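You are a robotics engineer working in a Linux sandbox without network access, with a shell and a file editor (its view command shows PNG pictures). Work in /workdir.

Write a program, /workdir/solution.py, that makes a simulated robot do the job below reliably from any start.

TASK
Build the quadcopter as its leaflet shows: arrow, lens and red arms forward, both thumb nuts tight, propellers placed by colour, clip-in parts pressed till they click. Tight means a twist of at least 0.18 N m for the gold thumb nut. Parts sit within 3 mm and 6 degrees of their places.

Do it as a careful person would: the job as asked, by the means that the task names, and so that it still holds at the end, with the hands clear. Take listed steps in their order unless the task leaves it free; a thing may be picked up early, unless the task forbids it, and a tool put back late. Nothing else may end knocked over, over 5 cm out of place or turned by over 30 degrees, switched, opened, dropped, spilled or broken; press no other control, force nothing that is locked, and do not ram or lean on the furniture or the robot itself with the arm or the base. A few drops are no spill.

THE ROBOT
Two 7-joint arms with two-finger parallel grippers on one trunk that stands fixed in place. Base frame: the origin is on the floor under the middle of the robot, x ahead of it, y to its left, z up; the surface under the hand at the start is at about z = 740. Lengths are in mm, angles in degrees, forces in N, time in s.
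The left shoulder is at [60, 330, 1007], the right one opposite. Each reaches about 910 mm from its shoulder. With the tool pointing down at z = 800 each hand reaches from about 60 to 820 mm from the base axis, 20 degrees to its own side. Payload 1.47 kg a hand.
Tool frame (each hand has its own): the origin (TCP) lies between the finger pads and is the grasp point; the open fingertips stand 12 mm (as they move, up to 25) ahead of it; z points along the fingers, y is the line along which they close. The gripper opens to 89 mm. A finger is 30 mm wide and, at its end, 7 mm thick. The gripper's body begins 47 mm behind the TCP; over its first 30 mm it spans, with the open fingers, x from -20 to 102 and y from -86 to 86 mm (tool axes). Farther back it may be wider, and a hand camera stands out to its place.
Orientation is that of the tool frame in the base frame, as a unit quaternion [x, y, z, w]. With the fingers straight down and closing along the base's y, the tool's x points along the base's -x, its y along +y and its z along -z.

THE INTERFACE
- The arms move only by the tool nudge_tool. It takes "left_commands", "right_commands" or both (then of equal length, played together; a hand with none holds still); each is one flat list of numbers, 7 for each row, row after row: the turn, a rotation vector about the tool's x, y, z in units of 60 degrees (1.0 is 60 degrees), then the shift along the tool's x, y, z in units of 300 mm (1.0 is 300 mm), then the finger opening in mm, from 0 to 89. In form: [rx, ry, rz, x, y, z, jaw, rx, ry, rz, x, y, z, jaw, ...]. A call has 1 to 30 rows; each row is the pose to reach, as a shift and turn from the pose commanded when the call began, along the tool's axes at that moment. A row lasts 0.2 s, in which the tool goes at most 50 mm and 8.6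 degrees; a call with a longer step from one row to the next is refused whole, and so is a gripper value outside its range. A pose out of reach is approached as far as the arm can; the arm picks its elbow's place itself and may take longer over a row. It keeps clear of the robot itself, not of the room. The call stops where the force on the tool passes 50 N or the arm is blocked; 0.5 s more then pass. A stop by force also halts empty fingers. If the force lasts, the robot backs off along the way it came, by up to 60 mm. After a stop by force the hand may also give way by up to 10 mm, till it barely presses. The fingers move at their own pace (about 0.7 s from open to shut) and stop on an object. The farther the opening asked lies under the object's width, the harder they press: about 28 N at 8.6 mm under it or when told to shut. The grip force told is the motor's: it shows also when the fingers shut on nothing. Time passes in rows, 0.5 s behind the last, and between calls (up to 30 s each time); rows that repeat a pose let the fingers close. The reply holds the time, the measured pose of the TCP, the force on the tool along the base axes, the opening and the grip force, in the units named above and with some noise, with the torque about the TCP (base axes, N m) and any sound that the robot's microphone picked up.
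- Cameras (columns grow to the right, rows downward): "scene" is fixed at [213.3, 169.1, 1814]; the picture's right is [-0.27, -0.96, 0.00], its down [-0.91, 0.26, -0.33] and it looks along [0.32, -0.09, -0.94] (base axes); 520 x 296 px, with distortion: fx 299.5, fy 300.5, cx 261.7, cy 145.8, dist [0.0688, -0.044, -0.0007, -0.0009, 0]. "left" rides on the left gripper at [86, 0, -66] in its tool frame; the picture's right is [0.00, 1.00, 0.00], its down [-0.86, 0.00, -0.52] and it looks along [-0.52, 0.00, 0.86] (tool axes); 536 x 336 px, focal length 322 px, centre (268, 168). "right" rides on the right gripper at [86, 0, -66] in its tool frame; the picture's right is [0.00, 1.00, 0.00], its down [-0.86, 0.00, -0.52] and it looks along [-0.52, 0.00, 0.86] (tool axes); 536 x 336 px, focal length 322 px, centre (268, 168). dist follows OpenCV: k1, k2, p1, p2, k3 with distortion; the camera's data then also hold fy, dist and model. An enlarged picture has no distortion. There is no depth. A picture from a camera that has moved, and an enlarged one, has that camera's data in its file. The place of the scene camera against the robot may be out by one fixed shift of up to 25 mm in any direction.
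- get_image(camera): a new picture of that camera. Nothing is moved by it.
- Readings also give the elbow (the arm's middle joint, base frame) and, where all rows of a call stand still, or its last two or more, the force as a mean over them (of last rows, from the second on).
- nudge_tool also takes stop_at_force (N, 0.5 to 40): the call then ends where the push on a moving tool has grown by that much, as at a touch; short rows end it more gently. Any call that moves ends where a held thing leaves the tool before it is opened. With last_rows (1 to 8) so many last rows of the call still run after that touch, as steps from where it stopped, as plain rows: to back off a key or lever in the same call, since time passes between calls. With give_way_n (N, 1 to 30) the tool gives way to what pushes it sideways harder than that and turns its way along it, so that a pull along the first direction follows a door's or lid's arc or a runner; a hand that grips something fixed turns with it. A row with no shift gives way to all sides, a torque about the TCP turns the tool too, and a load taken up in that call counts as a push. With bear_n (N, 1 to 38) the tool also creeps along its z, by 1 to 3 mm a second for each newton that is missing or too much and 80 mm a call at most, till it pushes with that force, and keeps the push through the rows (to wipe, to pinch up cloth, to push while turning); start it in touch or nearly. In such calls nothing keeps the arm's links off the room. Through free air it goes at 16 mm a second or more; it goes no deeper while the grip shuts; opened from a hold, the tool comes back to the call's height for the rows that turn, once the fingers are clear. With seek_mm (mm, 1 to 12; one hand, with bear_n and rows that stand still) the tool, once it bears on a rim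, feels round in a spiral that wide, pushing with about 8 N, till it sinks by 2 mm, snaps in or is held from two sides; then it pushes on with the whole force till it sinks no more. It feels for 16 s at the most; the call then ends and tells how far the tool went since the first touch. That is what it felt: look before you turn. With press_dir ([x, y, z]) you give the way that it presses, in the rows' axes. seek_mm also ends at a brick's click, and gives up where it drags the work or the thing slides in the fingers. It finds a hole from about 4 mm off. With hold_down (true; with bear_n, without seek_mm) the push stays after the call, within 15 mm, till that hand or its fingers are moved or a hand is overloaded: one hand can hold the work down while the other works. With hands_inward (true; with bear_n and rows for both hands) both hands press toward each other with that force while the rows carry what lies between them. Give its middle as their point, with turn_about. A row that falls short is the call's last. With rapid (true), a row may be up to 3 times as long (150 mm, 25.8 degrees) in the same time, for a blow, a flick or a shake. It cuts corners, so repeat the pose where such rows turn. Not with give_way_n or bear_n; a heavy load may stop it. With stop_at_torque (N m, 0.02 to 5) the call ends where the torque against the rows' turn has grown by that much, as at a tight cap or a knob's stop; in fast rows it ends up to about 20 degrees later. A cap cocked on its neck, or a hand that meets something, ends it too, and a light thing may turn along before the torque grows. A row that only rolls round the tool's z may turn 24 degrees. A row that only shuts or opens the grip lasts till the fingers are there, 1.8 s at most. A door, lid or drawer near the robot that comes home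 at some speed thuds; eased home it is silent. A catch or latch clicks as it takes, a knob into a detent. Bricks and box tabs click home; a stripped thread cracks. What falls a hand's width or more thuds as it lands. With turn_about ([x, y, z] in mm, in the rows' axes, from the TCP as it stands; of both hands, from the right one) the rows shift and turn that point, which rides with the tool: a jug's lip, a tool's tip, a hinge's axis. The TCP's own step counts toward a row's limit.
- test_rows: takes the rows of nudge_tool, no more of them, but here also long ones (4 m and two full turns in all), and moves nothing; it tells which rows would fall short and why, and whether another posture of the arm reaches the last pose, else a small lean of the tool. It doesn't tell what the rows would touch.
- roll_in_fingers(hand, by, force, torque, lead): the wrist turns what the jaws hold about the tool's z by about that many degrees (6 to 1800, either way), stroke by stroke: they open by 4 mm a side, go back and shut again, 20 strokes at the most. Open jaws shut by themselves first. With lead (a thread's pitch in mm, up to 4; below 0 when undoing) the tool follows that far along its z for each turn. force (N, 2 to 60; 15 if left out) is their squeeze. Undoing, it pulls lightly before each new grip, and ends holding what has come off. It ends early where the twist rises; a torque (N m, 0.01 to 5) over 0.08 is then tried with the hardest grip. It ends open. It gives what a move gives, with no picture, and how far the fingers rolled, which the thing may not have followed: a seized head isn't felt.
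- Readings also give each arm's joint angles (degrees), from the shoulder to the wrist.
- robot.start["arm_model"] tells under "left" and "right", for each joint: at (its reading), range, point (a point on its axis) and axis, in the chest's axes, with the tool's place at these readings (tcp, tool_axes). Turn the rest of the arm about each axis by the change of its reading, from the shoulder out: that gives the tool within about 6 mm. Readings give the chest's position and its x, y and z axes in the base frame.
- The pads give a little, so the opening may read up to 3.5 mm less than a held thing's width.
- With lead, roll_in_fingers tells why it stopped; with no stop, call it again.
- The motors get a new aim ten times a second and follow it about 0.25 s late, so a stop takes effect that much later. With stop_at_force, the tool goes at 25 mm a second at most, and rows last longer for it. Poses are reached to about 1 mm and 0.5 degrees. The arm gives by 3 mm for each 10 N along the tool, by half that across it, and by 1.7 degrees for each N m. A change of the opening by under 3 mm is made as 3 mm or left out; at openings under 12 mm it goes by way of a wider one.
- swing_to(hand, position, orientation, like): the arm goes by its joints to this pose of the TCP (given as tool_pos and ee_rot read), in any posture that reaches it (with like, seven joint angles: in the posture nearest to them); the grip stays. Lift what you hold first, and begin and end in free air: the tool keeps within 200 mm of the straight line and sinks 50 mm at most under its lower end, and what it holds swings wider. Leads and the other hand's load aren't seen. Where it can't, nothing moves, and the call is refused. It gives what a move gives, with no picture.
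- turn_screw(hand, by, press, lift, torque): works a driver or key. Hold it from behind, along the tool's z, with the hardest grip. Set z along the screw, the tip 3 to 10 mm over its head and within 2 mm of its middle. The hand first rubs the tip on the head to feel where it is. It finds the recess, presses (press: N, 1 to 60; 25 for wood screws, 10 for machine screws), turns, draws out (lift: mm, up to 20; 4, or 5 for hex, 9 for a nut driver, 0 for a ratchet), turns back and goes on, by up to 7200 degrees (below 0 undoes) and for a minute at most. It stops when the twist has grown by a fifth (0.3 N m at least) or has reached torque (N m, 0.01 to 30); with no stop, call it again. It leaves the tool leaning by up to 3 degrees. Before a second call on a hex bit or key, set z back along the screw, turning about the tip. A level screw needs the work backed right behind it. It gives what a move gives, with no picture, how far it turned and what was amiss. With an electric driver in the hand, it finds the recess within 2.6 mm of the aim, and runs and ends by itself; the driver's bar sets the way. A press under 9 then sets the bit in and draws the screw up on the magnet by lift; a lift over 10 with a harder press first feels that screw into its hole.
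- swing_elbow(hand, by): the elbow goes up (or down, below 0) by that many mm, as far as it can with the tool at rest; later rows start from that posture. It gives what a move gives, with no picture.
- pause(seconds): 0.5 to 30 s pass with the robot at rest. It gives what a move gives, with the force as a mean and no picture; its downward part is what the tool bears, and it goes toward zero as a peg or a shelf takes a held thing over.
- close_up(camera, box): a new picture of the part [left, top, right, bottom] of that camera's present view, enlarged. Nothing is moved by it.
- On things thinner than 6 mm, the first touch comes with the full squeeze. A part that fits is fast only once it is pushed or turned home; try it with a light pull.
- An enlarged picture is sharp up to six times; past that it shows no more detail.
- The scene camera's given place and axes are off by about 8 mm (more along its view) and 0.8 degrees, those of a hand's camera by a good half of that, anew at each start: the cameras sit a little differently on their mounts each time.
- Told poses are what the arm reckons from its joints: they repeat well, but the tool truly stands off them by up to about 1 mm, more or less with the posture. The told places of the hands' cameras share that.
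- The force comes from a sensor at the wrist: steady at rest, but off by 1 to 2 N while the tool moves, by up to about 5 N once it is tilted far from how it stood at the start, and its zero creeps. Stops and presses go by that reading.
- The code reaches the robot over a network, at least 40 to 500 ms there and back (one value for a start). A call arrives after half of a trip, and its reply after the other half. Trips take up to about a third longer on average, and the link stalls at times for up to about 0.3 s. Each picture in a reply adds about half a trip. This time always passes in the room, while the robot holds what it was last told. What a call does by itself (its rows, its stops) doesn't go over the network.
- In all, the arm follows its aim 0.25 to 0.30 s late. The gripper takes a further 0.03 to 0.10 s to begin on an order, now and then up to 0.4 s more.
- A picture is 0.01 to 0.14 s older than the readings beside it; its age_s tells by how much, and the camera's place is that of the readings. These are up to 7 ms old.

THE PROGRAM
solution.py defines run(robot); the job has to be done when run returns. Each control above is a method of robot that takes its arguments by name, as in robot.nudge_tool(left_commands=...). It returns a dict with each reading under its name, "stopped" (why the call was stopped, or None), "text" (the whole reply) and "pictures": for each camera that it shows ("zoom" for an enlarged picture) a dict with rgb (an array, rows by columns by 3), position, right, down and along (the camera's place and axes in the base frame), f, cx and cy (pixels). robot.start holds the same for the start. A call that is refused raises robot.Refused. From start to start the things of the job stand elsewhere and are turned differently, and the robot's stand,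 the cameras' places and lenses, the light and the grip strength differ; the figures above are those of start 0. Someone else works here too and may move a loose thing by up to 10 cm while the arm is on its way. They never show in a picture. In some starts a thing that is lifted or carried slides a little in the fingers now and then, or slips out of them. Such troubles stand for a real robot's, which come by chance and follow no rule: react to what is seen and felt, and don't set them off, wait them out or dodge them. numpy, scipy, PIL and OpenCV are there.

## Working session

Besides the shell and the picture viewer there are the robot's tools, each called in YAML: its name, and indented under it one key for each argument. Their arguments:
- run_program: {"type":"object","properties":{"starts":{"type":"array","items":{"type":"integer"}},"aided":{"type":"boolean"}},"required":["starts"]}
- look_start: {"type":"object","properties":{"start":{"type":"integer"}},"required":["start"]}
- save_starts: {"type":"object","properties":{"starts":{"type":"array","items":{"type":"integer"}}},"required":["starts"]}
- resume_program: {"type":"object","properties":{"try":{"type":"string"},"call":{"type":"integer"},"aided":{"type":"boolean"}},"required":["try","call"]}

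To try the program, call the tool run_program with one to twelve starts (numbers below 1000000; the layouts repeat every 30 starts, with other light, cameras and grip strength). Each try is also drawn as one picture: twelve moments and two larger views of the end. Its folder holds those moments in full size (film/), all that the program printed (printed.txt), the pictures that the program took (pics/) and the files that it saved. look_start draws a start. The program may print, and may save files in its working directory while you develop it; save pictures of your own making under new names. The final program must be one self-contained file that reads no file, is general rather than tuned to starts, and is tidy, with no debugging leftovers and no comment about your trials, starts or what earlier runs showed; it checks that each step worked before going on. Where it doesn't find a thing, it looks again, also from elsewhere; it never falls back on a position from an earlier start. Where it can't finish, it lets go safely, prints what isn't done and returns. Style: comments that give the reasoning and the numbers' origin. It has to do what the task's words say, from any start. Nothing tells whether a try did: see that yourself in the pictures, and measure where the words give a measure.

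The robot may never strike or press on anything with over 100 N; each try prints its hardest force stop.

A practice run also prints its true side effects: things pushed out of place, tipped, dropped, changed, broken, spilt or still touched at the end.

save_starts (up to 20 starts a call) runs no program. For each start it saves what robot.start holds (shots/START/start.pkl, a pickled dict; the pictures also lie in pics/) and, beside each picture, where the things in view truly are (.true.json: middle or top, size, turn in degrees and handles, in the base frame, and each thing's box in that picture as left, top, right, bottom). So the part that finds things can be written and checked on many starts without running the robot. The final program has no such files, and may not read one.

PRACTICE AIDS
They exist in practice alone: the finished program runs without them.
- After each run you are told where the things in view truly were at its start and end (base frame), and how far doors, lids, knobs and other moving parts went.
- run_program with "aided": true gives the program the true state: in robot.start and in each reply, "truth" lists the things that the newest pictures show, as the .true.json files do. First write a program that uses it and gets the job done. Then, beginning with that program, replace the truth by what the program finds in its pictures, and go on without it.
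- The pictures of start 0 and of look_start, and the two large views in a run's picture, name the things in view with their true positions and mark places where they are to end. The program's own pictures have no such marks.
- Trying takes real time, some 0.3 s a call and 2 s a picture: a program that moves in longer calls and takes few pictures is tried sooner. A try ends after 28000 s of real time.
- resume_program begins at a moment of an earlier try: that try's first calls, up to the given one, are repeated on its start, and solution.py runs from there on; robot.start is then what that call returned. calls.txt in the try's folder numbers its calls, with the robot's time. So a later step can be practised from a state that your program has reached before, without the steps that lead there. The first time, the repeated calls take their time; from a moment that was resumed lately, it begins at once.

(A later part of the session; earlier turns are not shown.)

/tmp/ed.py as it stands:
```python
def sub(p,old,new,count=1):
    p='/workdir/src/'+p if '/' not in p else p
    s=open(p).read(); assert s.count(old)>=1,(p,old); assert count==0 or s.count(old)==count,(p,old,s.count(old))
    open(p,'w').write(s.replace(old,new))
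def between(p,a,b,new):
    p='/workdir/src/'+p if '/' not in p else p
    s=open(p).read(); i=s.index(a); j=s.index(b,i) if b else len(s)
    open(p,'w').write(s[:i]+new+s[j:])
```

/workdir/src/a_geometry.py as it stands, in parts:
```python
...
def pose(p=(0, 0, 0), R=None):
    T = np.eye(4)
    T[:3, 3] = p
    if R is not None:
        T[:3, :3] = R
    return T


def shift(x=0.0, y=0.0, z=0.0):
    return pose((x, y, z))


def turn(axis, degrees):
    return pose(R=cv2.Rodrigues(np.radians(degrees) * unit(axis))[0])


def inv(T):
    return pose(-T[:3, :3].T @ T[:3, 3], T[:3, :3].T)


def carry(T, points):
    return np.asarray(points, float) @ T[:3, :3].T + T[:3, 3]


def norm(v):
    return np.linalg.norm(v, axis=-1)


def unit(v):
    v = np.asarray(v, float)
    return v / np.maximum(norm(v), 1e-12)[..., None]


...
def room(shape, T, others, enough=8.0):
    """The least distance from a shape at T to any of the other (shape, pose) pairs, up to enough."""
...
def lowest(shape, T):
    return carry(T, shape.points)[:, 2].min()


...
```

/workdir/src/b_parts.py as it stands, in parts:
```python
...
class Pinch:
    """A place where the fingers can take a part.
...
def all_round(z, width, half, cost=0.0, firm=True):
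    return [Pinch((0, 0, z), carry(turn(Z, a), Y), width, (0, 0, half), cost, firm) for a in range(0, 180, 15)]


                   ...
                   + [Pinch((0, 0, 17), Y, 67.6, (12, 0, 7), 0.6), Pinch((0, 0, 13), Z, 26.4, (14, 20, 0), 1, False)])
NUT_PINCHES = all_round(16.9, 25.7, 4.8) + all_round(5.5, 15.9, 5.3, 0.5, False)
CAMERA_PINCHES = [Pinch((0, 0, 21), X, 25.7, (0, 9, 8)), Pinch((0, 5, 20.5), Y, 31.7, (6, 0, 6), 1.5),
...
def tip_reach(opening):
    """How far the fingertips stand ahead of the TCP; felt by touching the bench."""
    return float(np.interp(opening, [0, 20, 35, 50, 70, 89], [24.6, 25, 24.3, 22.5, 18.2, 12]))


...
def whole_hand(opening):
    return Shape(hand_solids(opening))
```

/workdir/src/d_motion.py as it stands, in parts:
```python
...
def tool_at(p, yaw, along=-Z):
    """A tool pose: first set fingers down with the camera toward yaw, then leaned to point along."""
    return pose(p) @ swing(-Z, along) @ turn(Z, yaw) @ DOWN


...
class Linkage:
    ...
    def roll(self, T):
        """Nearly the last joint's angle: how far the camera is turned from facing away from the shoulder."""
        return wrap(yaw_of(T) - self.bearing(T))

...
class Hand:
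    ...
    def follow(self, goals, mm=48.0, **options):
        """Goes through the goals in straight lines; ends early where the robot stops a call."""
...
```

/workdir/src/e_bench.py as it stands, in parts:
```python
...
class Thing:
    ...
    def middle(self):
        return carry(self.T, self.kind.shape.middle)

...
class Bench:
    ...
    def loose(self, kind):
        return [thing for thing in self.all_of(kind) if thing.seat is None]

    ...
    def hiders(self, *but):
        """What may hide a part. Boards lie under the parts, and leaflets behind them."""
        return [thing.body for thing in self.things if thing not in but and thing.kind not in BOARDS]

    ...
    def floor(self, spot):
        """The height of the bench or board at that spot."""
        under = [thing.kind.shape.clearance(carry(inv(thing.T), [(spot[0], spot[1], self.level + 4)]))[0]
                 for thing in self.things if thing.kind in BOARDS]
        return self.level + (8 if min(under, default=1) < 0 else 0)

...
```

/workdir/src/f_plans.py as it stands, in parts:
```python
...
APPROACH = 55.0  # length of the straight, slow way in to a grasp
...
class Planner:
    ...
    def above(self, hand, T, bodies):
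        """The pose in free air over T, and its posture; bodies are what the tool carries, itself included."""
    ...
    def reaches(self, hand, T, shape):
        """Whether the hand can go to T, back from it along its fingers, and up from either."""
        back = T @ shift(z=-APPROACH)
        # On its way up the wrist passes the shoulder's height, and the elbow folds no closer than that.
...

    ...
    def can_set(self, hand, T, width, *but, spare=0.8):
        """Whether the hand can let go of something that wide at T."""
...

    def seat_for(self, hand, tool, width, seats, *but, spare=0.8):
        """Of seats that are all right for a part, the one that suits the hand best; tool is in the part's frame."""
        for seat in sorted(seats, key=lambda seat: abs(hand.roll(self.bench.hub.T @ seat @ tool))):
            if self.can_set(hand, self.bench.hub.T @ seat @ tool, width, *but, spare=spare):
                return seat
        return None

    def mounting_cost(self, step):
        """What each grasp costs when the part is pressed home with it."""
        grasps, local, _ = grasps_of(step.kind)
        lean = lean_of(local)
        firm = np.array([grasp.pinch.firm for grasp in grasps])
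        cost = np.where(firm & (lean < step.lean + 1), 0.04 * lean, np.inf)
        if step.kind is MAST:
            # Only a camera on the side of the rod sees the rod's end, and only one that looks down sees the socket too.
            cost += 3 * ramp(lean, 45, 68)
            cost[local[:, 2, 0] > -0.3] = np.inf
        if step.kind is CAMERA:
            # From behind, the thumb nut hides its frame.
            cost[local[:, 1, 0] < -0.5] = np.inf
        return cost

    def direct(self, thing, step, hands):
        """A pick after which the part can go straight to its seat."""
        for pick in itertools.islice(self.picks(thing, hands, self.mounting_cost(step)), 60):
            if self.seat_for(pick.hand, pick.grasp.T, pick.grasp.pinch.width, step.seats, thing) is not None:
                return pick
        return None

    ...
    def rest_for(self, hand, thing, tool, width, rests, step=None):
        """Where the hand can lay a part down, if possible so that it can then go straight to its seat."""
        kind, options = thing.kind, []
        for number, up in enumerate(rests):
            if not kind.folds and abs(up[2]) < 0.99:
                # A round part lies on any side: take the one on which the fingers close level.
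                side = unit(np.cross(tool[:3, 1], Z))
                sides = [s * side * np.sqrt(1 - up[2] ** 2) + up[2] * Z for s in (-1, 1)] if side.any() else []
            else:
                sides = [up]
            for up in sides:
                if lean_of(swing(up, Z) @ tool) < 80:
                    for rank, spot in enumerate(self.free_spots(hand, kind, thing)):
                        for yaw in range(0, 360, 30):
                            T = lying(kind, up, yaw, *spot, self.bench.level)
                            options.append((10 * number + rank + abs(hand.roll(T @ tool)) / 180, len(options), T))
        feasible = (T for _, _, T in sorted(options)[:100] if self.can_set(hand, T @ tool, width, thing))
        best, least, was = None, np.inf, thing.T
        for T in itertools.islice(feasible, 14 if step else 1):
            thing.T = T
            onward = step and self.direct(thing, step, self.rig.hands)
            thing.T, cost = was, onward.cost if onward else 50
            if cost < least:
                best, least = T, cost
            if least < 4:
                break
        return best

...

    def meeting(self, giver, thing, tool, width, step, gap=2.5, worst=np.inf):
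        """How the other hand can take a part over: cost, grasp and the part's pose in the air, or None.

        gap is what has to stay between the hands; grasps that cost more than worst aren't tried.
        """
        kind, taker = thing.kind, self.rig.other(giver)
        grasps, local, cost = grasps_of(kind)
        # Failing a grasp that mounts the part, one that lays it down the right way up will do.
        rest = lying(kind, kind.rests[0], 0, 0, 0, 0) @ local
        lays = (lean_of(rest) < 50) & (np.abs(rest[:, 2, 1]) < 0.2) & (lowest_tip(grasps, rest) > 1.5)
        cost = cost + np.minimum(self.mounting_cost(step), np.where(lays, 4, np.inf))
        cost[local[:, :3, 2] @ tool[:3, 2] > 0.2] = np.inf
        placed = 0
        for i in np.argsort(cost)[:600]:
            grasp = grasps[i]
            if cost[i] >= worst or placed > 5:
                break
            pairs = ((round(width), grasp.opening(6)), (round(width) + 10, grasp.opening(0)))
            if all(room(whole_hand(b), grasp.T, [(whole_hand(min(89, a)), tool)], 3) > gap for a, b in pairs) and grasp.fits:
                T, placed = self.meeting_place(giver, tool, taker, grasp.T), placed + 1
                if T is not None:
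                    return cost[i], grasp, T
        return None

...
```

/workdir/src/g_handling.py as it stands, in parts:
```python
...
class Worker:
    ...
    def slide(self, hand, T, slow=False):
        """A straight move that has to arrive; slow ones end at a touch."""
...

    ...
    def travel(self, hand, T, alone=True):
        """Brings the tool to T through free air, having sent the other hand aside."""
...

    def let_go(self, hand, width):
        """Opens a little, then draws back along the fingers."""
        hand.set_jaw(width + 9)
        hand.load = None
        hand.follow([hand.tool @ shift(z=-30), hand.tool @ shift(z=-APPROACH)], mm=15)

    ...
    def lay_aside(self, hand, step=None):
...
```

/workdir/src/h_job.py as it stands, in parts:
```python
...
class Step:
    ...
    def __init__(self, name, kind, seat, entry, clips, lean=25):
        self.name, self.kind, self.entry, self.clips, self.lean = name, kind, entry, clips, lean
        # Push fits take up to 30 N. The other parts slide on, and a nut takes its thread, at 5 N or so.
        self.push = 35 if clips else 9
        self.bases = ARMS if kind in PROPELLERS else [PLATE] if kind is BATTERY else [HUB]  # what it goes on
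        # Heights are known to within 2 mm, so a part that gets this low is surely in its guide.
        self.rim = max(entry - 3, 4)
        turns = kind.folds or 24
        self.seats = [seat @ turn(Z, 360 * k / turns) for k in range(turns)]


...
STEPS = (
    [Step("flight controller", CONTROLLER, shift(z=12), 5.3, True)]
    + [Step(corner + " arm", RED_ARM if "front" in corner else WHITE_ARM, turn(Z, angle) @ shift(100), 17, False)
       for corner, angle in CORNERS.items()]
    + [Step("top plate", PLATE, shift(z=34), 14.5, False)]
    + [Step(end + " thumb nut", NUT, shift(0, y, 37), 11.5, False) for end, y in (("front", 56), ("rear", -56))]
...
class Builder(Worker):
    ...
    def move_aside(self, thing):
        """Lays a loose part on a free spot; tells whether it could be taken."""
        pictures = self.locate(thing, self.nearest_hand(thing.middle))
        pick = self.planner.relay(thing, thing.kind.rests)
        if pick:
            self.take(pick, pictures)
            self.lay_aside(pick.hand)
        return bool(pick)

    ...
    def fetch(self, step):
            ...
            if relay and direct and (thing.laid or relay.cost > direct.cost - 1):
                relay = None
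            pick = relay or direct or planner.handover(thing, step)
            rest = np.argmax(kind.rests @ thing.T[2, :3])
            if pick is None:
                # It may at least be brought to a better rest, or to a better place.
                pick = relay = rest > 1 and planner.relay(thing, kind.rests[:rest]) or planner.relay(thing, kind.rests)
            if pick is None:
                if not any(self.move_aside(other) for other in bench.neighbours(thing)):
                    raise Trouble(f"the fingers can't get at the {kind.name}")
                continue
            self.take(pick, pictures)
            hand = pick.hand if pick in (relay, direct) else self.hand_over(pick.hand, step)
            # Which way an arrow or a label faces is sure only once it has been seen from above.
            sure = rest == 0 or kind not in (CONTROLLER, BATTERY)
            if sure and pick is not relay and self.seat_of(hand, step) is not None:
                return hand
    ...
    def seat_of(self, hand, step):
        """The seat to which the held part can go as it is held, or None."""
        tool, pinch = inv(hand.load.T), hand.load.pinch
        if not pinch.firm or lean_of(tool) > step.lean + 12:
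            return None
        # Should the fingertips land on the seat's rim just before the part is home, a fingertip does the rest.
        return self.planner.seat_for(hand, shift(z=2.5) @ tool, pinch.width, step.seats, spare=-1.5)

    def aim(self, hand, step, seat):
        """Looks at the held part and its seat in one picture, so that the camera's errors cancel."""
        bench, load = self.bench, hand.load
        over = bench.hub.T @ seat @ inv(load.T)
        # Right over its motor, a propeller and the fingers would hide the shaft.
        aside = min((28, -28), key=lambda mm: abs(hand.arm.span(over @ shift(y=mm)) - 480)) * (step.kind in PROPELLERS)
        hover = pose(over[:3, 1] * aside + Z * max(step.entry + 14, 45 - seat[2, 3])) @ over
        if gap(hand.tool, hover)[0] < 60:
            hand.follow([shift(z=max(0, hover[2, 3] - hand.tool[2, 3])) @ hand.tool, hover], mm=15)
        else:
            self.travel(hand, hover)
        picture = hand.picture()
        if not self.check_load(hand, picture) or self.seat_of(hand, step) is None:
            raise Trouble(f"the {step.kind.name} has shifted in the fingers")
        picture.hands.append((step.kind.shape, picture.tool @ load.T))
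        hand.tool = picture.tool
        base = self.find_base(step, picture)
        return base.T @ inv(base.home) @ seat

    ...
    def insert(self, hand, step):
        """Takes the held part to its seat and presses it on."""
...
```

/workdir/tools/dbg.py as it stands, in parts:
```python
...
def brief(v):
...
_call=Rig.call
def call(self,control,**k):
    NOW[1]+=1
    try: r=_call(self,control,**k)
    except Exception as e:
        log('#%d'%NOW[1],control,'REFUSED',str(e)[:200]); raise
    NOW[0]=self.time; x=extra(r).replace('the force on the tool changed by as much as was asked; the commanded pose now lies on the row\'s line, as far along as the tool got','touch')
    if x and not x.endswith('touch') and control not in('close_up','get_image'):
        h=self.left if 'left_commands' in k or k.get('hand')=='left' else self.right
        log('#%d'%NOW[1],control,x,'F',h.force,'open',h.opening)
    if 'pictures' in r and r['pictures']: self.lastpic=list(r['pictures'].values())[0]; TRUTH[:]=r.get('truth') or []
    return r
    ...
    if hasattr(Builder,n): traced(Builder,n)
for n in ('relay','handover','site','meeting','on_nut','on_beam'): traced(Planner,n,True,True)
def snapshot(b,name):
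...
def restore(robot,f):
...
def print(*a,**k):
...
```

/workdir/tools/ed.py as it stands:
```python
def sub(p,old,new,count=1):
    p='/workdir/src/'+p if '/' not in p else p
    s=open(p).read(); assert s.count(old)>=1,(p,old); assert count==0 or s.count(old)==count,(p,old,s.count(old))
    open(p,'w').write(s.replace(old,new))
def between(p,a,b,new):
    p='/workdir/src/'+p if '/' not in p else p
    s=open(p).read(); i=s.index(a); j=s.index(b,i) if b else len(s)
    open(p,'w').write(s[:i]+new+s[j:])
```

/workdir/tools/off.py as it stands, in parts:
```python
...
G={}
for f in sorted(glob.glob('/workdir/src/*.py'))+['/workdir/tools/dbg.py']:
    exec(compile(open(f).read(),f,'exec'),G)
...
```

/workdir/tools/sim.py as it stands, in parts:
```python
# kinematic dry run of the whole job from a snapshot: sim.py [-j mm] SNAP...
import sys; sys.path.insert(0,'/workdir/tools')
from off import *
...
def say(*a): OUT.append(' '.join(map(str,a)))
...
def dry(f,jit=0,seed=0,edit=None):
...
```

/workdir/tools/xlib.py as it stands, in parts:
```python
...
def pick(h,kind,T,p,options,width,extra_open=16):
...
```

View /workdir/view/m.png

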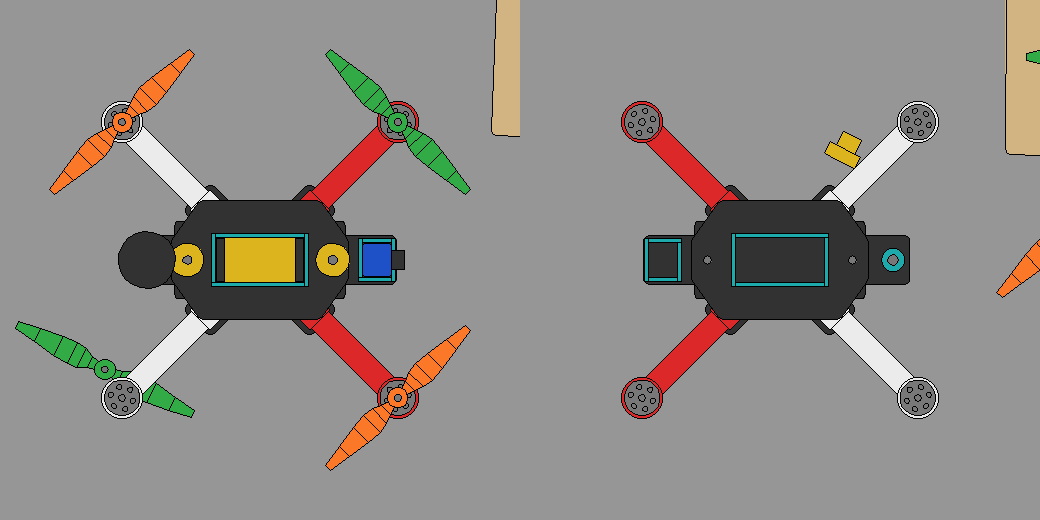

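```bash
cd /workdir; cat > /tmp/e4.py <<'E'
import sys; sys.path.insert(0,'/workdir/tools')
from ed import *
sub('b_parts.py','all_round(5.5, 15.9, 5.3, 0.5, False)','all_round(5.5, 15.9, 5.3, 0.5, False) + [Pinch((0, 0, 11), Z, 21.5, (6, 6, 0), 2, False)]')
between('f_plans.py','    def seat_for(','    def mounting_cost','''    def seat_for(self, hand, tool, width, step, *but, spare=0.8):
        """Of the seats that are all right for a part, the one that suits the hand best; tool is in the part's frame."""
        hub, bodies = self.bench.hub.T, [(whole_hand(round(width)), np.eye(4)), (step.kind.shape, inv(tool))]
        for seat in sorted(step.seats, key=lambda seat: abs(hand.roll(hub @ seat @ tool))):
            T = hub @ seat @ tool
            if self.can_set(hand, T, width, *but, spare=spare) and self.above(hand, shift(z=step.hover) @ T, bodies):
                return seat
        return None

''')
sub('f_plans.py','pick.grasp.pinch.width, step.seats, thing)','pick.grasp.pinch.width, step, thing)')
sub('h_job.py','pinch.width, step.seats, spare=-1.5)','pinch.width, step, spare=-1.5)')
sub('h_job.py','''        turns = kind.folds or 24
''','''        self.hover = max(entry + 14, 45 - seat[2, 3])  # how far over the seat it is aimed: clear of its guide and the pins
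        turns = kind.folds or 24
''')
sub('h_job.py','Z * max(step.entry + 14, 45 - seat[2, 3]))','Z * step.hover)')
sub('f_plans.py','''    def meeting(self''','''    def shove(self, thing):
        """For a part that can't be pinched: a hand, its pose with shut fingers behind it, and a way into the open; or None."""
        bench, shut, options = self.bench, whole_hand(0), []
        for angle in range(0, 360, 15):
            way = carry(turn(Z, angle), 45 * X)
            places = [pose(way * share) @ thing.T for share in (0.15, 0.3, 0.5, 0.75, 1)]
            if bench.holds(thing.middle + 2 * way) and all(room(thing.kind.shape, T, bench.bodies(thing)) > -2.5 for T in places):
                options.append((room(thing.kind.shape, places[-1], bench.hiders(thing), 40), angle, way))
        tips = (*thing.middle[:2], max(bench.floor(thing.middle), lowest(*thing.body)) + 3 + tip_reach(0))
        for _, angle, way in sorted(options, reverse=True):
            for aside, yaw in itertools.product((0, 6, -6), range(angle, angle + 360, 45)):
                poses = (tool_at(tips + carry(turn(Z, angle), (-back, aside, 0)), yaw) for back in range(10, 130, 3))
                T = next(T for T in poses if room(shut, T, [thing.body]) > 2.5)
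                if all(bench.room(shut, pose(way * share) @ T, thing, enough=2) > 1.5 for share in (0, 0.3, 0.6, 1)):
                    for hand in self.rig.hands:
                        if abs(hand.roll(T)) < 120 and self.reaches(hand, T, shut) and self.reaches(hand, pose(way) @ T, shut):
                            return hand, T, way
        return None

    def meeting(self''')
sub('g_handling.py','''    def let_go(self''','''    def shove(self, thing):
        """Pushes a part along the bench with shut fingers; tells whether there was a way to."""
        plan = self.planner.shove(thing)
        if plan:
            hand, T, way = plan
            hand.jaw = 0.0
            self.travel(hand, shift(z=APPROACH) @ T)
            self.slide(hand, T, slow=True)
            hand.follow([pose(way) @ T], mm=5, stop_at_force=5)
            thing.T = pose(hand.tool[:3, 3] - T[:3, 3]) @ thing.T
            hand.follow([pose(-0.1 * way) @ hand.tool, pose(APPROACH * Z - 0.1 * way) @ hand.tool], mm=15)
        return bool(plan)

    def let_go(self''')
sub('h_job.py','if not any(self.move_aside(other)','if not self.shove(thing) and not any(self.move_aside(other)')
sub('h_job.py','''        """Lays a loose part on a free spot; tells whether it could be taken."""''','''        """Lays a loose part on a free spot, or else shoves it into the open; tells whether either could be done."""''')
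sub('h_job.py','''            self.lay_aside(pick.hand)
        return bool(pick)''','''            self.lay_aside(pick.hand)
        return bool(pick) or self.shove(thing)''')
sub('/workdir/tools/dbg.py',"'on_nut','on_beam'","'on_nut','on_beam','shove','any_pick'")
sub('/workdir/tools/sim.py',"def call(self,control","_shove=Worker.shove\ndef shove(self,t): r=_shove(self,t); say('SHOVE',r); return r\nWorker.shove=shove\ndef call(self,control")
E
python3 /tmp/e4.py; cat > /tmp/a6.py <<'E'
import sys; sys.path.insert(0,'/workdir/tools')
from sim import *
for f in sys.argv[1:]:
    b=restore(None,f); step=STEPS[int(f.split('_')[-1][:-4])]; t0=time.process_time()
    for t in b.bench.loose(step.kind):
        if norm(t.middle-b.bench.hub.middle)<200:
            p=b.planner.shove(t); builtins.print(brief(p),p and p[2],time.process_time()-t0)
    builtins.print(dry(f))
E
python3 /tmp/a6.py /tmp/fz_104_14.pkl /tmp/fz_105_6.pkl /tmp/fz_104_3.pkl
```

```text
(left, [338.6 124.3 767.2] y-105 t180, ) [-11.6 -43.5   0. ] 1.5789765379999998
ok  105s cpu11 : SHOVE True SHOVE True prop HANDOVER
(left, [466.   17.4 766.7] y-45 t180, ) [ 31.8 -31.8   0. ] 1.6533401970000003
FAIL  42s cpu190 : SHOVE True SHOVE False Trouble: the fingers can't get at the thumb nut. SHOVE False SHOVE False Trouble: the fingers can't get at the thumb nut.
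FAIL  93s cpu5 ['white arm']: arm HANDOVER put arm Trouble: no white arm is in sight. Trouble: no white arm is in sight.
```

```bash
cd /workdir; cat > /tmp/e5.py <<'E'
import sys; sys.path.insert(0,'/workdir/tools')
from ed import *
sub('f_plans.py','side = unit(np.cross(tool[:3, 1], Z))','side = unit(np.cross(tool[:3, 1], Z) if abs(tool[2, 1]) < 0.7 else tool[:3, 2] * (1, 1, 0))')
sub('f_plans.py',''' for s in (-1, 1)] if side.any() else []''',''' for s in (-1, 1)]''')
sub('f_plans.py','''                poses = (tool_at(tips + carry(turn(Z, angle), (-back, aside, 0)), yaw) for back in range(10, 130, 3))
                T = next(T for T in poses if room(shut, T, [thing.body]) > 2.5)
                if all(''','''                # Pushed at its far end, a long part would only swing round.
                poses = (tool_at(tips + carry(turn(Z, angle), (-back, aside, 0)), yaw) for back in range(10, 60, 3))
                T = next((T for T in poses if room(shut, T, [thing.body]) > 2.5), None)
                if T is not None and all(''')
sub('f_plans.py','for aside, yaw in itertools.product((0, 6, -6), range(angle, angle + 360, 45)):','for aside, yaw in itertools.product((0, 6, -6, 12, -12), range(angle, angle + 360, 45)):')
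E
python3 /tmp/e5.py; python3 /tmp/a6.py /tmp/fz_104_14.pkl /tmp/fz_105_6.pkl
```

```text
(left, [313.2  95.5 767.2] y15 t180, ) [ 11.6 -43.5   0. ] 2.650164548
FAIL  35s cpu38 : SHOVE True SHOVE False Trouble: the fingers can't get at the green propeller. SHOVE False SHOVE False Trouble: the fingers can't get at the green propeller.
(left, [510.1 -29.1 766.7] y-105 t180, ) [-22.5  39.    0. ] 2.9456795319999998
ok  638s cpu40 : thumb nut(l w22 l38 c7.1 sk12) put thumb nut(l w26 l30 c4.7) put nut nut batt mast put GPS mast(l w44 l60 c3.5) came HANDOVER put came prop prop prop prop
```

```bash
cd /workdir && wc -l src/*.py && ls runs | tail -20 && cat tools/build.py && cat tools/drop.py
```

```text
   189 src/a_geometry.py
   217 src/b_parts.py
   375 src/c_vision.py
   235 src/d_motion.py
   248 src/e_bench.py
   403 src/f_plans.py
   335 src/g_handling.py
   455 src/h_job.py
  2457 total
022_start147
022_start148
022_start149
023_start125
024_start102
025_start102
026_start155
026_start157
026_start164
026_start166
026_start168
026_start175
026_start178
026_start179
027_start9
028_start181
028_start184
028_start186
028_start188
029_start188
# build.py [-u LETTER] [extra files...]: concatenates src (up to letter) and extras into solution.py
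import sys,glob,os
a=sys.argv[1:]; upto='z'
if a and a[0]=='-u': upto=a[1]; a=a[2:]
t=''.join(open(f).read() for f in sorted(glob.glob('/workdir/src/*.py')) if os.path.basename(f)[0]<=upto)
for f in a: t+='\n\n'+open(f).read()
compile(t,'solution.py','exec'); open('/workdir/solution.py','w').write(t); print(t.count('\n'),'lines')
# practice harness: lets go of every part once in mid-air
DROPPED=set(); TRIES=5
_insert=Builder.insert
def insert(self,hand,step):
    if step not in DROPPED:
        DROPPED.add(step)
        rng=np.random.default_rng(int(abs(hand.tool[:3,3]).sum()*100))
        over=self.bench.hub.T@self.seat_of(hand,step)@inv(hand.load.T)
        high=self.planner.above(hand,over,self.carried(hand))[0]
        poses=[T for T in hand.line(hand.tool,high,mm=40)][:30]
        poses=list(itertools.takewhile(lambda T:gap(hand.tool,T)[1]<160,poses))
        n=int(len(poses)*rng.uniform(0,.75))
        self.rig.call('nudge_tool',**{hand.name+'_commands':hand.rows(poses[:n])+hand.rows(poses[n:n+3],89)})
        log('DROP',step.name,show(hand.tool)); hand.load=None; hand.jaw=89.0
        raise Trouble('dropped '+step.name)
    return _insert(self,hand,step)
Builder.insert=insert
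def tighten(self,nut): nut.fast=True; nut.T=shift(z=THREAD)@nut.T; nut.seat=inv(self.bench.hub.T)@nut.T
Builder.tighten=tighten
def go_on(self,going=True):
    for step in self.undone():
        if not self.persist(self.mount,step): print('FAILED',step.name)
    self.ready=False; self.persist(self.stand_back); return self.undone()
Builder.go_on=go_on
```

```bash
cd /workdir && cat src/h_job.py
```

```text
# ---------------------------------------------------------------------------
# The job
# ---------------------------------------------------------------------------
class Step:
    """One part to mount.

    seat: its pose in the hub's frame. entry: how far over the seat it first meets what guides it.
    clips: whether it clicks. lean: how far the tool may lean meanwhile.
    """

    def __init__(self, name, kind, seat, entry, clips, lean=25):
        self.name, self.kind, self.entry, self.clips, self.lean = name, kind, entry, clips, lean
        # Push fits take up to 30 N. The other parts slide on, and a nut takes its thread, at 5 N or so.
        self.push = 35 if clips else 9
        self.bases = ARMS if kind in PROPELLERS else [PLATE] if kind is BATTERY else [HUB]  # what it goes on
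        # Heights are known to within 2 mm, so a part that gets this low is surely in its guide.
        self.rim = max(entry - 3, 4)
        self.hover = max(entry + 14, 45 - seat[2, 3])  # how far over the seat it is aimed: clear of its guide and the pins
        turns = kind.folds or 24
        self.seats = [seat @ turn(Z, 360 * k / turns) for k in range(turns)]


CORNERS = {"front right": 45, "front left": 135, "rear left": 225, "rear right": 315}
# In the leaflet's order. The propellers lie across their arms, where the fingers have most room.
STEPS = (
    [Step("flight controller", CONTROLLER, shift(z=12), 5.3, True)]
    + [Step(corner + " arm", RED_ARM if "front" in corner else WHITE_ARM, turn(Z, angle) @ shift(100), 17, False)
       for corner, angle in CORNERS.items()]
    + [Step("top plate", PLATE, shift(z=34), 14.5, False)]
    + [Step(end + " thumb nut", NUT, shift(0, y, 37), 11.5, False) for end, y in (("front", 56), ("rear", -56))]
    + [Step("battery", BATTERY, shift(z=37), 11, True), Step("GPS mast", MAST, shift(0, -87, 12), 21, True, 70),
       Step("nose camera", CAMERA, shift(0, 90, 12), 9.5, True)]
    + [Step(corner + " propeller", kind, turn(Z, CORNERS[corner]) @ shift(150, 0, 52.4) @ turn(Z, 90), 9.6, True)
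       for corner, kind in (("front right", ORANGE), ("rear left", ORANGE), ("front left", GREEN), ("rear right", GREEN))])

THREAD, LEAD = 4.8, 0.8  # a nut takes its thread this far over its seat, and goes down this much a turn
# N m. The task asks for 0.18, and the wrist's reading is good to about 0.02.
TIGHT, TIGHT_ENOUGH = 0.28, 0.21
TRIES = 8
# Where a part is tried when it stands on the rim of its seat, in mm toward the camera and
# sideways. A seat catches a part from about 1.2 mm off, and depth is what a picture tells worst.
GROPES = [(0, 0), (1.5, 0), (-1.5, 0), (0, 1.5), (0, -1.5), (3, 0), (-3, 0), (1.5, 1.5), (-1.5, -1.5), (1.5, -1.5), (-1.5, 1.5)]
# Spots over which six pictures, each about 720 by 450 mm, cover the bench; and others between them.
FIRST_LOOKS = [(420, 350), (740, 380), (720, 40), (480, -20), (420, -350), (740, -380)]
SECOND_LOOKS = [(x, y) for y, xs in ((450, (380, 600, 800)), (170, (760, 560, 340)),
                                     (-170, (340, 560, 760)), (-480, (800, 600, 380))) for x in xs]


class Builder(Worker):
    # -- getting ready --

    def get_to_know(self):
        """Surveys the bench and calibrates both cameras on the hub plate."""
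        bench, self.bench.things = self.bench, []
        by_hand = self.overview(FIRST_LOOKS)
        for hand, pictures in by_hand.items():
            hand.grey = bench_grey(pictures)
            for picture in pictures:
                picture.balance(hand.grey)
        pictures = sum(by_hand.values(), [])
        bench.find_leaflets(pictures)
        bench.take_stock(pictures, [HUB], together=False)
        if not bench.all_of(HUB):
            bench.take_stock(sum(self.overview(SECOND_LOOKS, 330).values(), []), [HUB], together=False)
        if not bench.all_of(HUB):
            raise Trouble("the hub plate is nowhere to be seen")
        levels = []
        for hand in (self.rig.right, self.rig.left):
            views = self.views(hand, bench.hub, [(330, -110, 22), (210, -50, 30), (230, 10, 12), (420, 60, 15), (220, 120, 30)])
            hand.correction, T, count = calibrate(views, HUB, bench.hub.T)
            if count < 3:
                raise Trouble("the hub plate didn't show clearly enough")
            bench.move_hub(T)
            levels.append(T[2, 3])
            for picture in by_hand[hand]:
                picture.camera = picture.told @ hand.correction
        bench.level = np.mean(levels)
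        bench.find_leaflets(pictures)
        bench.take_stock(pictures, BOARDS + PARTS)
        if bench.missing():
            bench.take_stock(sum(self.overview(SECOND_LOOKS, 330).values(), []), BOARDS + PARTS)
        bench.find_foreign(pictures)
        self.ready = True

    def look_again(self):
        """A new survey. What is missing then is sought on top of other things, and from nearer and other places."""
        bench = self.bench
        pictures = sum(self.overview(FIRST_LOOKS).values(), [])
        bench.refresh(pictures)
        # A poor fit may be a chance likeness; it is believed only when no more pictures are to be had.
        bench.take_stock(pictures, PARTS, 0.6)
        if bench.missing():
            near = self.views(self.nearest_hand(bench.hub.middle), bench.hub, [(330, 0, 0), (300, -60, 25), (300, 60, 25)], 130)
            bench.fit_core(near, 3)
            bench.take_stock(near + pictures, PARTS, 0.6, perched=True)
        if bench.missing():
            pictures = sum(self.overview(SECOND_LOOKS, 330).values(), [])
            bench.refresh(pictures)
            bench.take_stock(pictures, PARTS, 0.6)
            bench.take_stock(near + pictures, PARTS, perched=True)
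        if bench.missing():
            bench.duds = []

    def clear(self, site):
        """Moves the loose parts out of the way of a quadcopter built there."""
        self.bench.kept_free = [(step.kind.shape, site @ step.seats[0]) for step in STEPS] + [(HUB.shape, site)]
        for thing in self.planner.in_the_way(site):
            self.move_aside(thing)

    def move_aside(self, thing):
        """Lays a loose part on a free spot, or else shoves it into the open; tells whether either could be done."""
        pictures = self.locate(thing, self.nearest_hand(thing.middle))
        pick = self.planner.any_pick(thing)
        if pick:
            self.take(pick, pictures)
            self.lay_aside(pick.hand)
        return bool(pick) or self.shove(thing)

    def settle_hub(self):
        """Draws the hub plate to where both hands reach all of the finished quadcopter."""
        planner, hub = self.planner, self.bench.hub
        site = planner.site()
        if site is None:
            return
        self.clear(site)
        for pick in itertools.islice(planner.picks(hub, self.rig.hands), 40):
            goals = sorted((site, site @ turn(Z, 180)), key=lambda T: abs(pick.hand.roll(T @ pick.grasp.T)))
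            goals = [T for T in goals if planner.can_set(pick.hand, T @ pick.grasp.T, pick.grasp.pinch.width, hub)]
            if goals:
                self.take(pick, [])
                self.put_down(pick.hand, goals[0])
                return self.find_hub(self.views(pick.hand, hub, [(260, 0, 18)]), 4)
        raise Trouble("the hub plate can't be taken")

    def find_hub(self, pictures, mm=2.0):
        if not self.bench.fit_core(pictures, mm):
            raise Trouble("the quadcopter isn't where it was")

    # -- one part --

    def fetch(self, step):
        """Ends with a part in a hand, held so that it can go to its seat; returns that hand."""
        bench, planner, kind = self.bench, self.planner, step.kind
        for _ in range(5):
            if not bench.loose(kind):
                raise Trouble(f"no {kind.name} is in sight")
            plans = {thing: planner.direct(thing, step, self.rig.hands) for thing in bench.loose(kind)}
            thing = min(plans, key=lambda thing: (plans[thing].cost if plans[thing] else 50) - 100 * thing.seen - 200 * bench.perched(thing))
            pictures = self.locate(thing, plans[thing].hand if plans[thing] else self.nearest_hand(thing.middle))
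            direct = planner.direct(thing, step, self.rig.hands)
            relay = None if direct and direct.cost < 5 else planner.relay(thing, kind.rests[:1])
            if relay and direct and (thing.laid or relay.cost > direct.cost - 1):
                relay = None
            pick = relay or direct or planner.handover(thing, step)
            rest = np.argmax(kind.rests @ thing.T[2, :3])
            if pick is None:
                # It may at least be brought to a better rest, or to a better place.
                pick = relay = rest > 1 and planner.relay(thing, kind.rests[:rest]) or planner.any_pick(thing)
            if pick is None:
                if not self.shove(thing) and not any(self.move_aside(other) for other in bench.neighbours(thing)):
                    raise Trouble(f"the fingers can't get at the {kind.name}")
                continue
            self.take(pick, pictures)
            hand = pick.hand if pick in (relay, direct) else self.hand_over(pick.hand, step)
            # Which way an arrow or a label faces is sure only once it has been seen from above.
            sure = rest == 0 or kind not in (CONTROLLER, BATTERY)
            if sure and pick is not relay and self.seat_of(hand, step) is not None:
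                return hand
            self.lay_aside(hand, step)
            thing.laid = True
        raise Trouble(f"no good hold was found on the {kind.name}")

    def seat_of(self, hand, step):
        """The seat to which the held part can go as it is held, or None."""
        tool, pinch = inv(hand.load.T), hand.load.pinch
        if not pinch.firm or lean_of(tool) > step.lean + 12:
            return None
        # Should the fingertips land on the seat's rim just before the part is home, a fingertip does the rest.
        return self.planner.seat_for(hand, shift(z=2.5) @ tool, pinch.width, step, spare=-1.5)

    def aim(self, hand, step, seat):
        """Looks at the held part and its seat in one picture, so that the camera's errors cancel."""
        bench, load = self.bench, hand.load
        over = bench.hub.T @ seat @ inv(load.T)
        # Right over its motor, a propeller and the fingers would hide the shaft.
        aside = min((28, -28), key=lambda mm: abs(hand.arm.span(over @ shift(y=mm)) - 480)) * (step.kind in PROPELLERS)
        hover = pose(over[:3, 1] * aside + Z * step.hover) @ over
        if gap(hand.tool, hover)[0] < 60:
            hand.follow([shift(z=max(0, hover[2, 3] - hand.tool[2, 3])) @ hand.tool, hover], mm=15)
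        else:
            self.travel(hand, hover)
        picture = hand.picture()
        if not self.check_load(hand, picture) or self.seat_of(hand, step) is None:
            raise Trouble(f"the {step.kind.name} has shifted in the fingers")
        picture.hands.append((step.kind.shape, picture.tool @ load.T))
        hand.tool = picture.tool
        base = self.find_base(step, picture)
        return base.T @ inv(base.home) @ seat

    def find_base(self, step, picture):
        """Measures the part on which a step's seat is."""
        bench = self.bench
        base = min((thing for thing in bench.built() if thing.kind in step.bases), key=lambda thing: gap(thing.seat, step.seats[0])[0])
        found = bench.fit_core([picture], 2) and base.kind not in ARMS
        if not bench.fit_mounted(base, [picture]) and not found:
            raise Trouble("the quadcopter isn't where it was")
        return base

    def push(self, hand, home, force, rim=np.inf):
        """Lowers the tool from free air and presses, till a click, that force or 5 mm under the height home.

        More than rim over home it presses lightly only. Returns how far over home it got.
        """
        zero, clicks, guarded, trace = hand.force, self.rig.clicks, False, []
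        for _ in range(40):
            load, height = hand.force - zero, hand.tool[2, 3] - home
            trace.append('%.1f:%.0f' % (height, load[2]))
            if self.rig.clicks > clicks or height < -4.5 or load[2] > (min(force, 11) if height > rim else force):
                break
            # After a touch the hand gives way till it barely presses, so a plain step has to follow.
            guarded = not guarded and load[2] < 1.2 and height > 1
            if guarded:
                hand.follow([shift(z=-height - 3) @ hand.tool], mm=3, stop_at_force=3)
            else:
                # The arm gives 0.15 mm to a newton from the side; most of that is given up at each step.
                hand.nudge([shift(*0.1 * load[:2], -1.5) @ hand.tool] * 2)
        log('PUSH', *trace, 'CLICK' * (self.rig.clicks - clicks), load)
        # The spring is taken out of the arm, all but 4 N, or it would plunge when the fingers open.
        hand.nudge([shift(*0.1 * load[:2], 0.28 * max(0, load[2] - 4)) @ hand.tool] * 2)
        return height

    def insert(self, hand, step):
        """Takes the held part to its seat and presses it on."""
        load, clicks = hand.load, self.rig.clicks
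        seat = self.seat_of(hand, step)
        for ahead, aside in GROPES:
            place = self.aim(hand, step, seat)
            goal = place @ inv(load.T)
            goal = pose(carry(turn(Z, yaw_of(goal)), (ahead, aside, 0))) @ goal
            hand.follow([shift(z=step.entry + 12) @ goal, shift(z=step.entry + 5) @ goal], mm=8, stop_at_force=5)
            if gap(hand.tool, shift(z=step.entry + 5) @ goal)[0] > 3:
                raise Trouble(f"something is in the way of the {step.name}")
            height = self.push(hand, goal[2, 3], step.push, step.rim)
            self.mind_load(hand)
            if height < step.rim or self.rig.clicks > clicks:
                break
        else:
            raise Trouble(f"the {step.name} didn't go onto its seat")
        thing = load.thing
        thing.T, thing.step, thing.home, thing.seat = place, step, seat, inv(self.bench.hub.T) @ place
        self.bench.things.append(thing)
        self.let_go(hand, load.pinch.width)
        thing.fast = self.rig.clicks > clicks if step.clips else abs(height) < 2.5 and step.kind is not NUT
        self.rise(hand)
        return thing

    def verify(self, thing):
        """Makes sure by sight that a part stands over its seat."""
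        hand, bench = min(self.rig.hands, key=lambda hand: hand.parked), self.bench
        # A nut waits on its thread, and a part that hasn't clicked may stand anywhere in its guide.
        heights = [THREAD] if thing.kind is NUT and not thing.rolled else np.arange(0, 1 if thing.fast else thing.step.rim, 3.0)
        # A glance from where the hand is will do if the part was felt to go on; else it takes two views.
        for glance in (True, False) if (thing.fast or thing.kind is NUT) and not hand.parked else (False,):
            pictures = [self.picture_of(hand, None)] if glance else self.views(hand, thing, [(230, -45, 25), (230, 45, 35)], 90)
            if bench.fit_core(pictures, 2):
                for picture in pictures:
                    picture.blockers = bench.hiders(thing)
                fit = max((fit_pose(thing.kind.shape, shift(z=up) @ thing.T, pictures, stiffness(2, 1.5, thing.anchor), (3, 2, 1, 0.7))
                           for up in heights), key=lambda fit: fit.merit)
                off = inv(thing.T) @ fit.T
                miss = carry(off, thing.anchor) - thing.anchor
                if fit.share > 0.4 and norm(miss[:2]) < 2.5 and miss[2] < heights[-1] + 3.5 and angle_between(off[:3, 2], Z) < 6:
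                    return
        self.find_hub(pictures)
        thing.T = fit.T
        self.unseat(thing)

    def unseat(self, thing):
        """A part that isn't on its seat counts as loose again, and will be picked up anew."""
        name, thing.step, thing.seat, thing.fast = thing.step.name, None, None, False
        raise Trouble(f"the {name} isn't on its seat")

    def press_on(self, thing, force):
        """Presses on a mounted part with shut fingers; returns how far over its seat it stands."""
        plan = self.planner.fingertip(thing)
        if plan is None:
            raise Trouble(f"no fingertip gets at the {thing.step.name}")
        (hand, T), was = plan, thing.T
        hand.jaw = 0.0
        self.travel(hand, shift(z=45) @ T)
        base = self.find_base(thing.step, self.picture_of(hand, None))
        T = base.T @ inv(base.home) @ thing.home @ inv(was) @ T
        self.slide(hand, shift(z=35) @ T)
        height = self.push(hand, T[2, 3], force, thing.step.rim + 2)
        self.rise(hand)
        return height

    def tighten(self, nut):
        """One hand holds the hub, or it would turn along; the other runs the nut down."""
        turner, over, pick = self.planner.on_nut(nut)
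        turner.jaw = NUT.shape.high[0] * 2 + 12
        self.travel(turner, shift(z=35) @ over)
        self.grip(pick, [], alone=False)
        left = max(0, THREAD - nut.rolled / 360 * LEAD)
        picture = self.picture_of(turner, carry(nut.T, NUT.shape.points), nut)
        fit = fit_pose(NUT.shape, shift(z=left) @ nut.T, [picture], stiffness(0.5, (1.5, 1.5, 0.3)), (3, 2, 1, 0.7))
        if fit.share < 0.35:
            raise Trouble("the thumb nut isn't on its stud")
        over = shift(*(fit.T - nut.T)[:2, 3]) @ over
        self.slide(turner, shift(z=left) @ over, slow=True)
        twists = []
        for _ in range(6):
            # The fingers follow the nut down, but no farther than its seat.
            lead = LEAD * np.clip((turner.tool[2, 3] - over[2, 3]) / 2, 0.05, 1)
            reply = self.rig.call("roll_in_fingers", hand=turner.name, by=1800, force=15, torque=TIGHT, lead=float(lead))
            nut.rolled += abs(reply.get("fingers rolled", 0))
            log('ROLL', rel(over, turner.tool), reply[turner.name + '_torque'], reply['stopped'], pick.hand.force, nut.rolled)
            # Weak fingers slip short of the twist asked for; the reply then tells how much they gave.
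            told = re.search(r"about ([\d.]+) N m", reply["stopped"] or "")
            if reply["stopped"]:
                twists.append(TIGHT if "torque asked" in reply["stopped"] else float(told[1]) if told else 0.0)
                if twists[-1] in (0, TIGHT) or len(twists) > 2:
                    break
        self.let_go(turner, 28)
        self.let_go(pick.hand, pick.grasp.pinch.width)
        self.rise(turner)
        self.park(pick.hand)
        if max(twists, default=0) < TIGHT_ENOUGH:
            raise Trouble("the thumb nut didn't come tight")
        # A twist that rises after far too few turns may be a jam.
        if nut.rolled < 0.6 * 360 * THREAD / LEAD and self.press_on(nut, 4) > 2.5:
            raise Trouble("the thumb nut is stuck over its seat")
        nut.fast = True

    def mount(self, step):
        thing = self.bench.mounted(step)
        if thing is None:
            self.clear(self.bench.hub.T)
            thing = self.insert(self.fetch(step), step)
        if not (step.clips and thing.fast):
            self.verify(thing)
        if step.kind is NUT:
            self.tighten(thing)
        elif not thing.fast:
            clicks = self.rig.clicks
            height = self.press_on(thing, step.push)
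            thing.fast = self.rig.clicks > clicks if step.clips else abs(height) < 2.5
            if not thing.fast:
                self.unseat(thing)

    def inspect(self):
        """Every clip that was heard to take has to hold still."""
        clipped = [thing for thing in self.bench.built() if thing.step and thing.step.clips]
        for thing in reversed(clipped):
            if self.rig.clicks < len(clipped) and thing.kind is not CONTROLLER:
                self.verify(thing)
                self.press_on(thing, thing.step.push)

    def turn_back(self, arm):
        """Turns a mounted arm to the middle of its play. The plate may clamp it, so the hub is held."""
        bench = self.bench
        pick, hold = self.planner.on_beam(arm)
        if pick is None:
            return
        hand = pick.hand
        hand.jaw = pick.grasp.opening(pick.spare)
        self.travel(hand, arm.T @ pick.T @ shift(z=-APPROACH))
        if hold:
            self.grip(hold, [], alone=False)
        self.grip(pick, [], alone=False)
        # Both of the robot's arms give, so the angle is measured anew after each turn.
        for _ in range(4):
            arm.T = hand.tool @ hand.load.T
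            angle = heading((inv(arm.T) @ bench.hub.T @ arm.home)[:3, 0])
            log('ANGLE', angle, hand.force)
            if not 0.5 < abs(angle) < 6:
                break
            hand.follow([turned_about(hand.tool, carry(arm.T, ROOT), turn(Z, angle))], mm=1.5, stop_at_force=12)
            if not bench.fit_core([self.picture_of(hand, None)], 2, least=40):
                break
        arm.T, arm.seat = bench.hub.T @ arm.home, arm.home
        self.empty_hands()
        self.park(self.rig.other(hand))

    def straighten(self):
        """The arms have play on their pins, and turning the nuts works them askew."""
        bench = self.bench
        for _ in range(3):
            pictures = self.views(self.nearest_hand(bench.hub.middle), bench.hub, [(340, -90, 10), (340, 90, 10)], 110)
            self.find_hub(pictures)
            arms = [arm for arm in bench.built() if arm.kind in ARMS and bench.fit_mounted(arm, pictures)]
            # Of the 3 mm that a propeller may be off, 0.8 mm is kept for the error of this measurement.
            askew = [arm for arm in arms if abs(carry(inv(arm.home) @ arm.seat, MOTOR)[1]) > 2.2]
            log('ARMS', [np.round(carry(inv(arm.home) @ arm.seat, MOTOR) - MOTOR, 1) for arm in arms])
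            if not askew:
                return
            for arm in askew:
                self.turn_back(arm)

    # -- when something goes wrong --

    def empty_hands(self):
        for hand in self.rig.hands:
            load = hand.load
            if load and load.thing in self.bench.things:
                self.let_go(hand, load.pinch.width)
        for hand in self.rig.hands:
            self.rise(hand)
        for hand in self.rig.hands:
            if hand.load:
                self.lay_aside(hand)

    def persist(self, action, *arguments):
        """Tries an action again and again, each time with empty hands and after a fresh look."""
        for self.attempt in range(TRIES):
            try:
                if self.attempt:
                    self.empty_hands()
                    if self.ready:
                        self.look_again()
                action(*arguments)
                return True
            except Exception as trouble:  # also a refused call, or a fit that has nothing to go by
                print(f"Trouble: {trouble}.")
        return False

    def undone(self):
        return [step for step in STEPS if not getattr(self.bench.mounted(step), "fast", False)]

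    def build(self):
        going = self.persist(self.get_to_know) and self.persist(self.settle_hub)
        return self.go_on(going)

    def go_on(self, going=True):
        # The last check may find a part gone from its seat; there is a second round for that.
        for first in (True, False):
            going = going and all(self.persist(self.mount, step) for step in self.undone())
            if going and first:
                self.persist(self.straighten)
            going = going and self.persist(self.inspect)
        self.ready = False
        self.persist(self.stand_back)
        return self.undone()

    def stand_back(self):
        self.empty_hands()
        for hand in self.rig.hands:
            self.park(hand)


def run(robot):
    undone = Builder(robot).build()
    print("Not done: " + ", ".join(step.name for step in undone) + "." if undone else "The quadcopter is built.")
```

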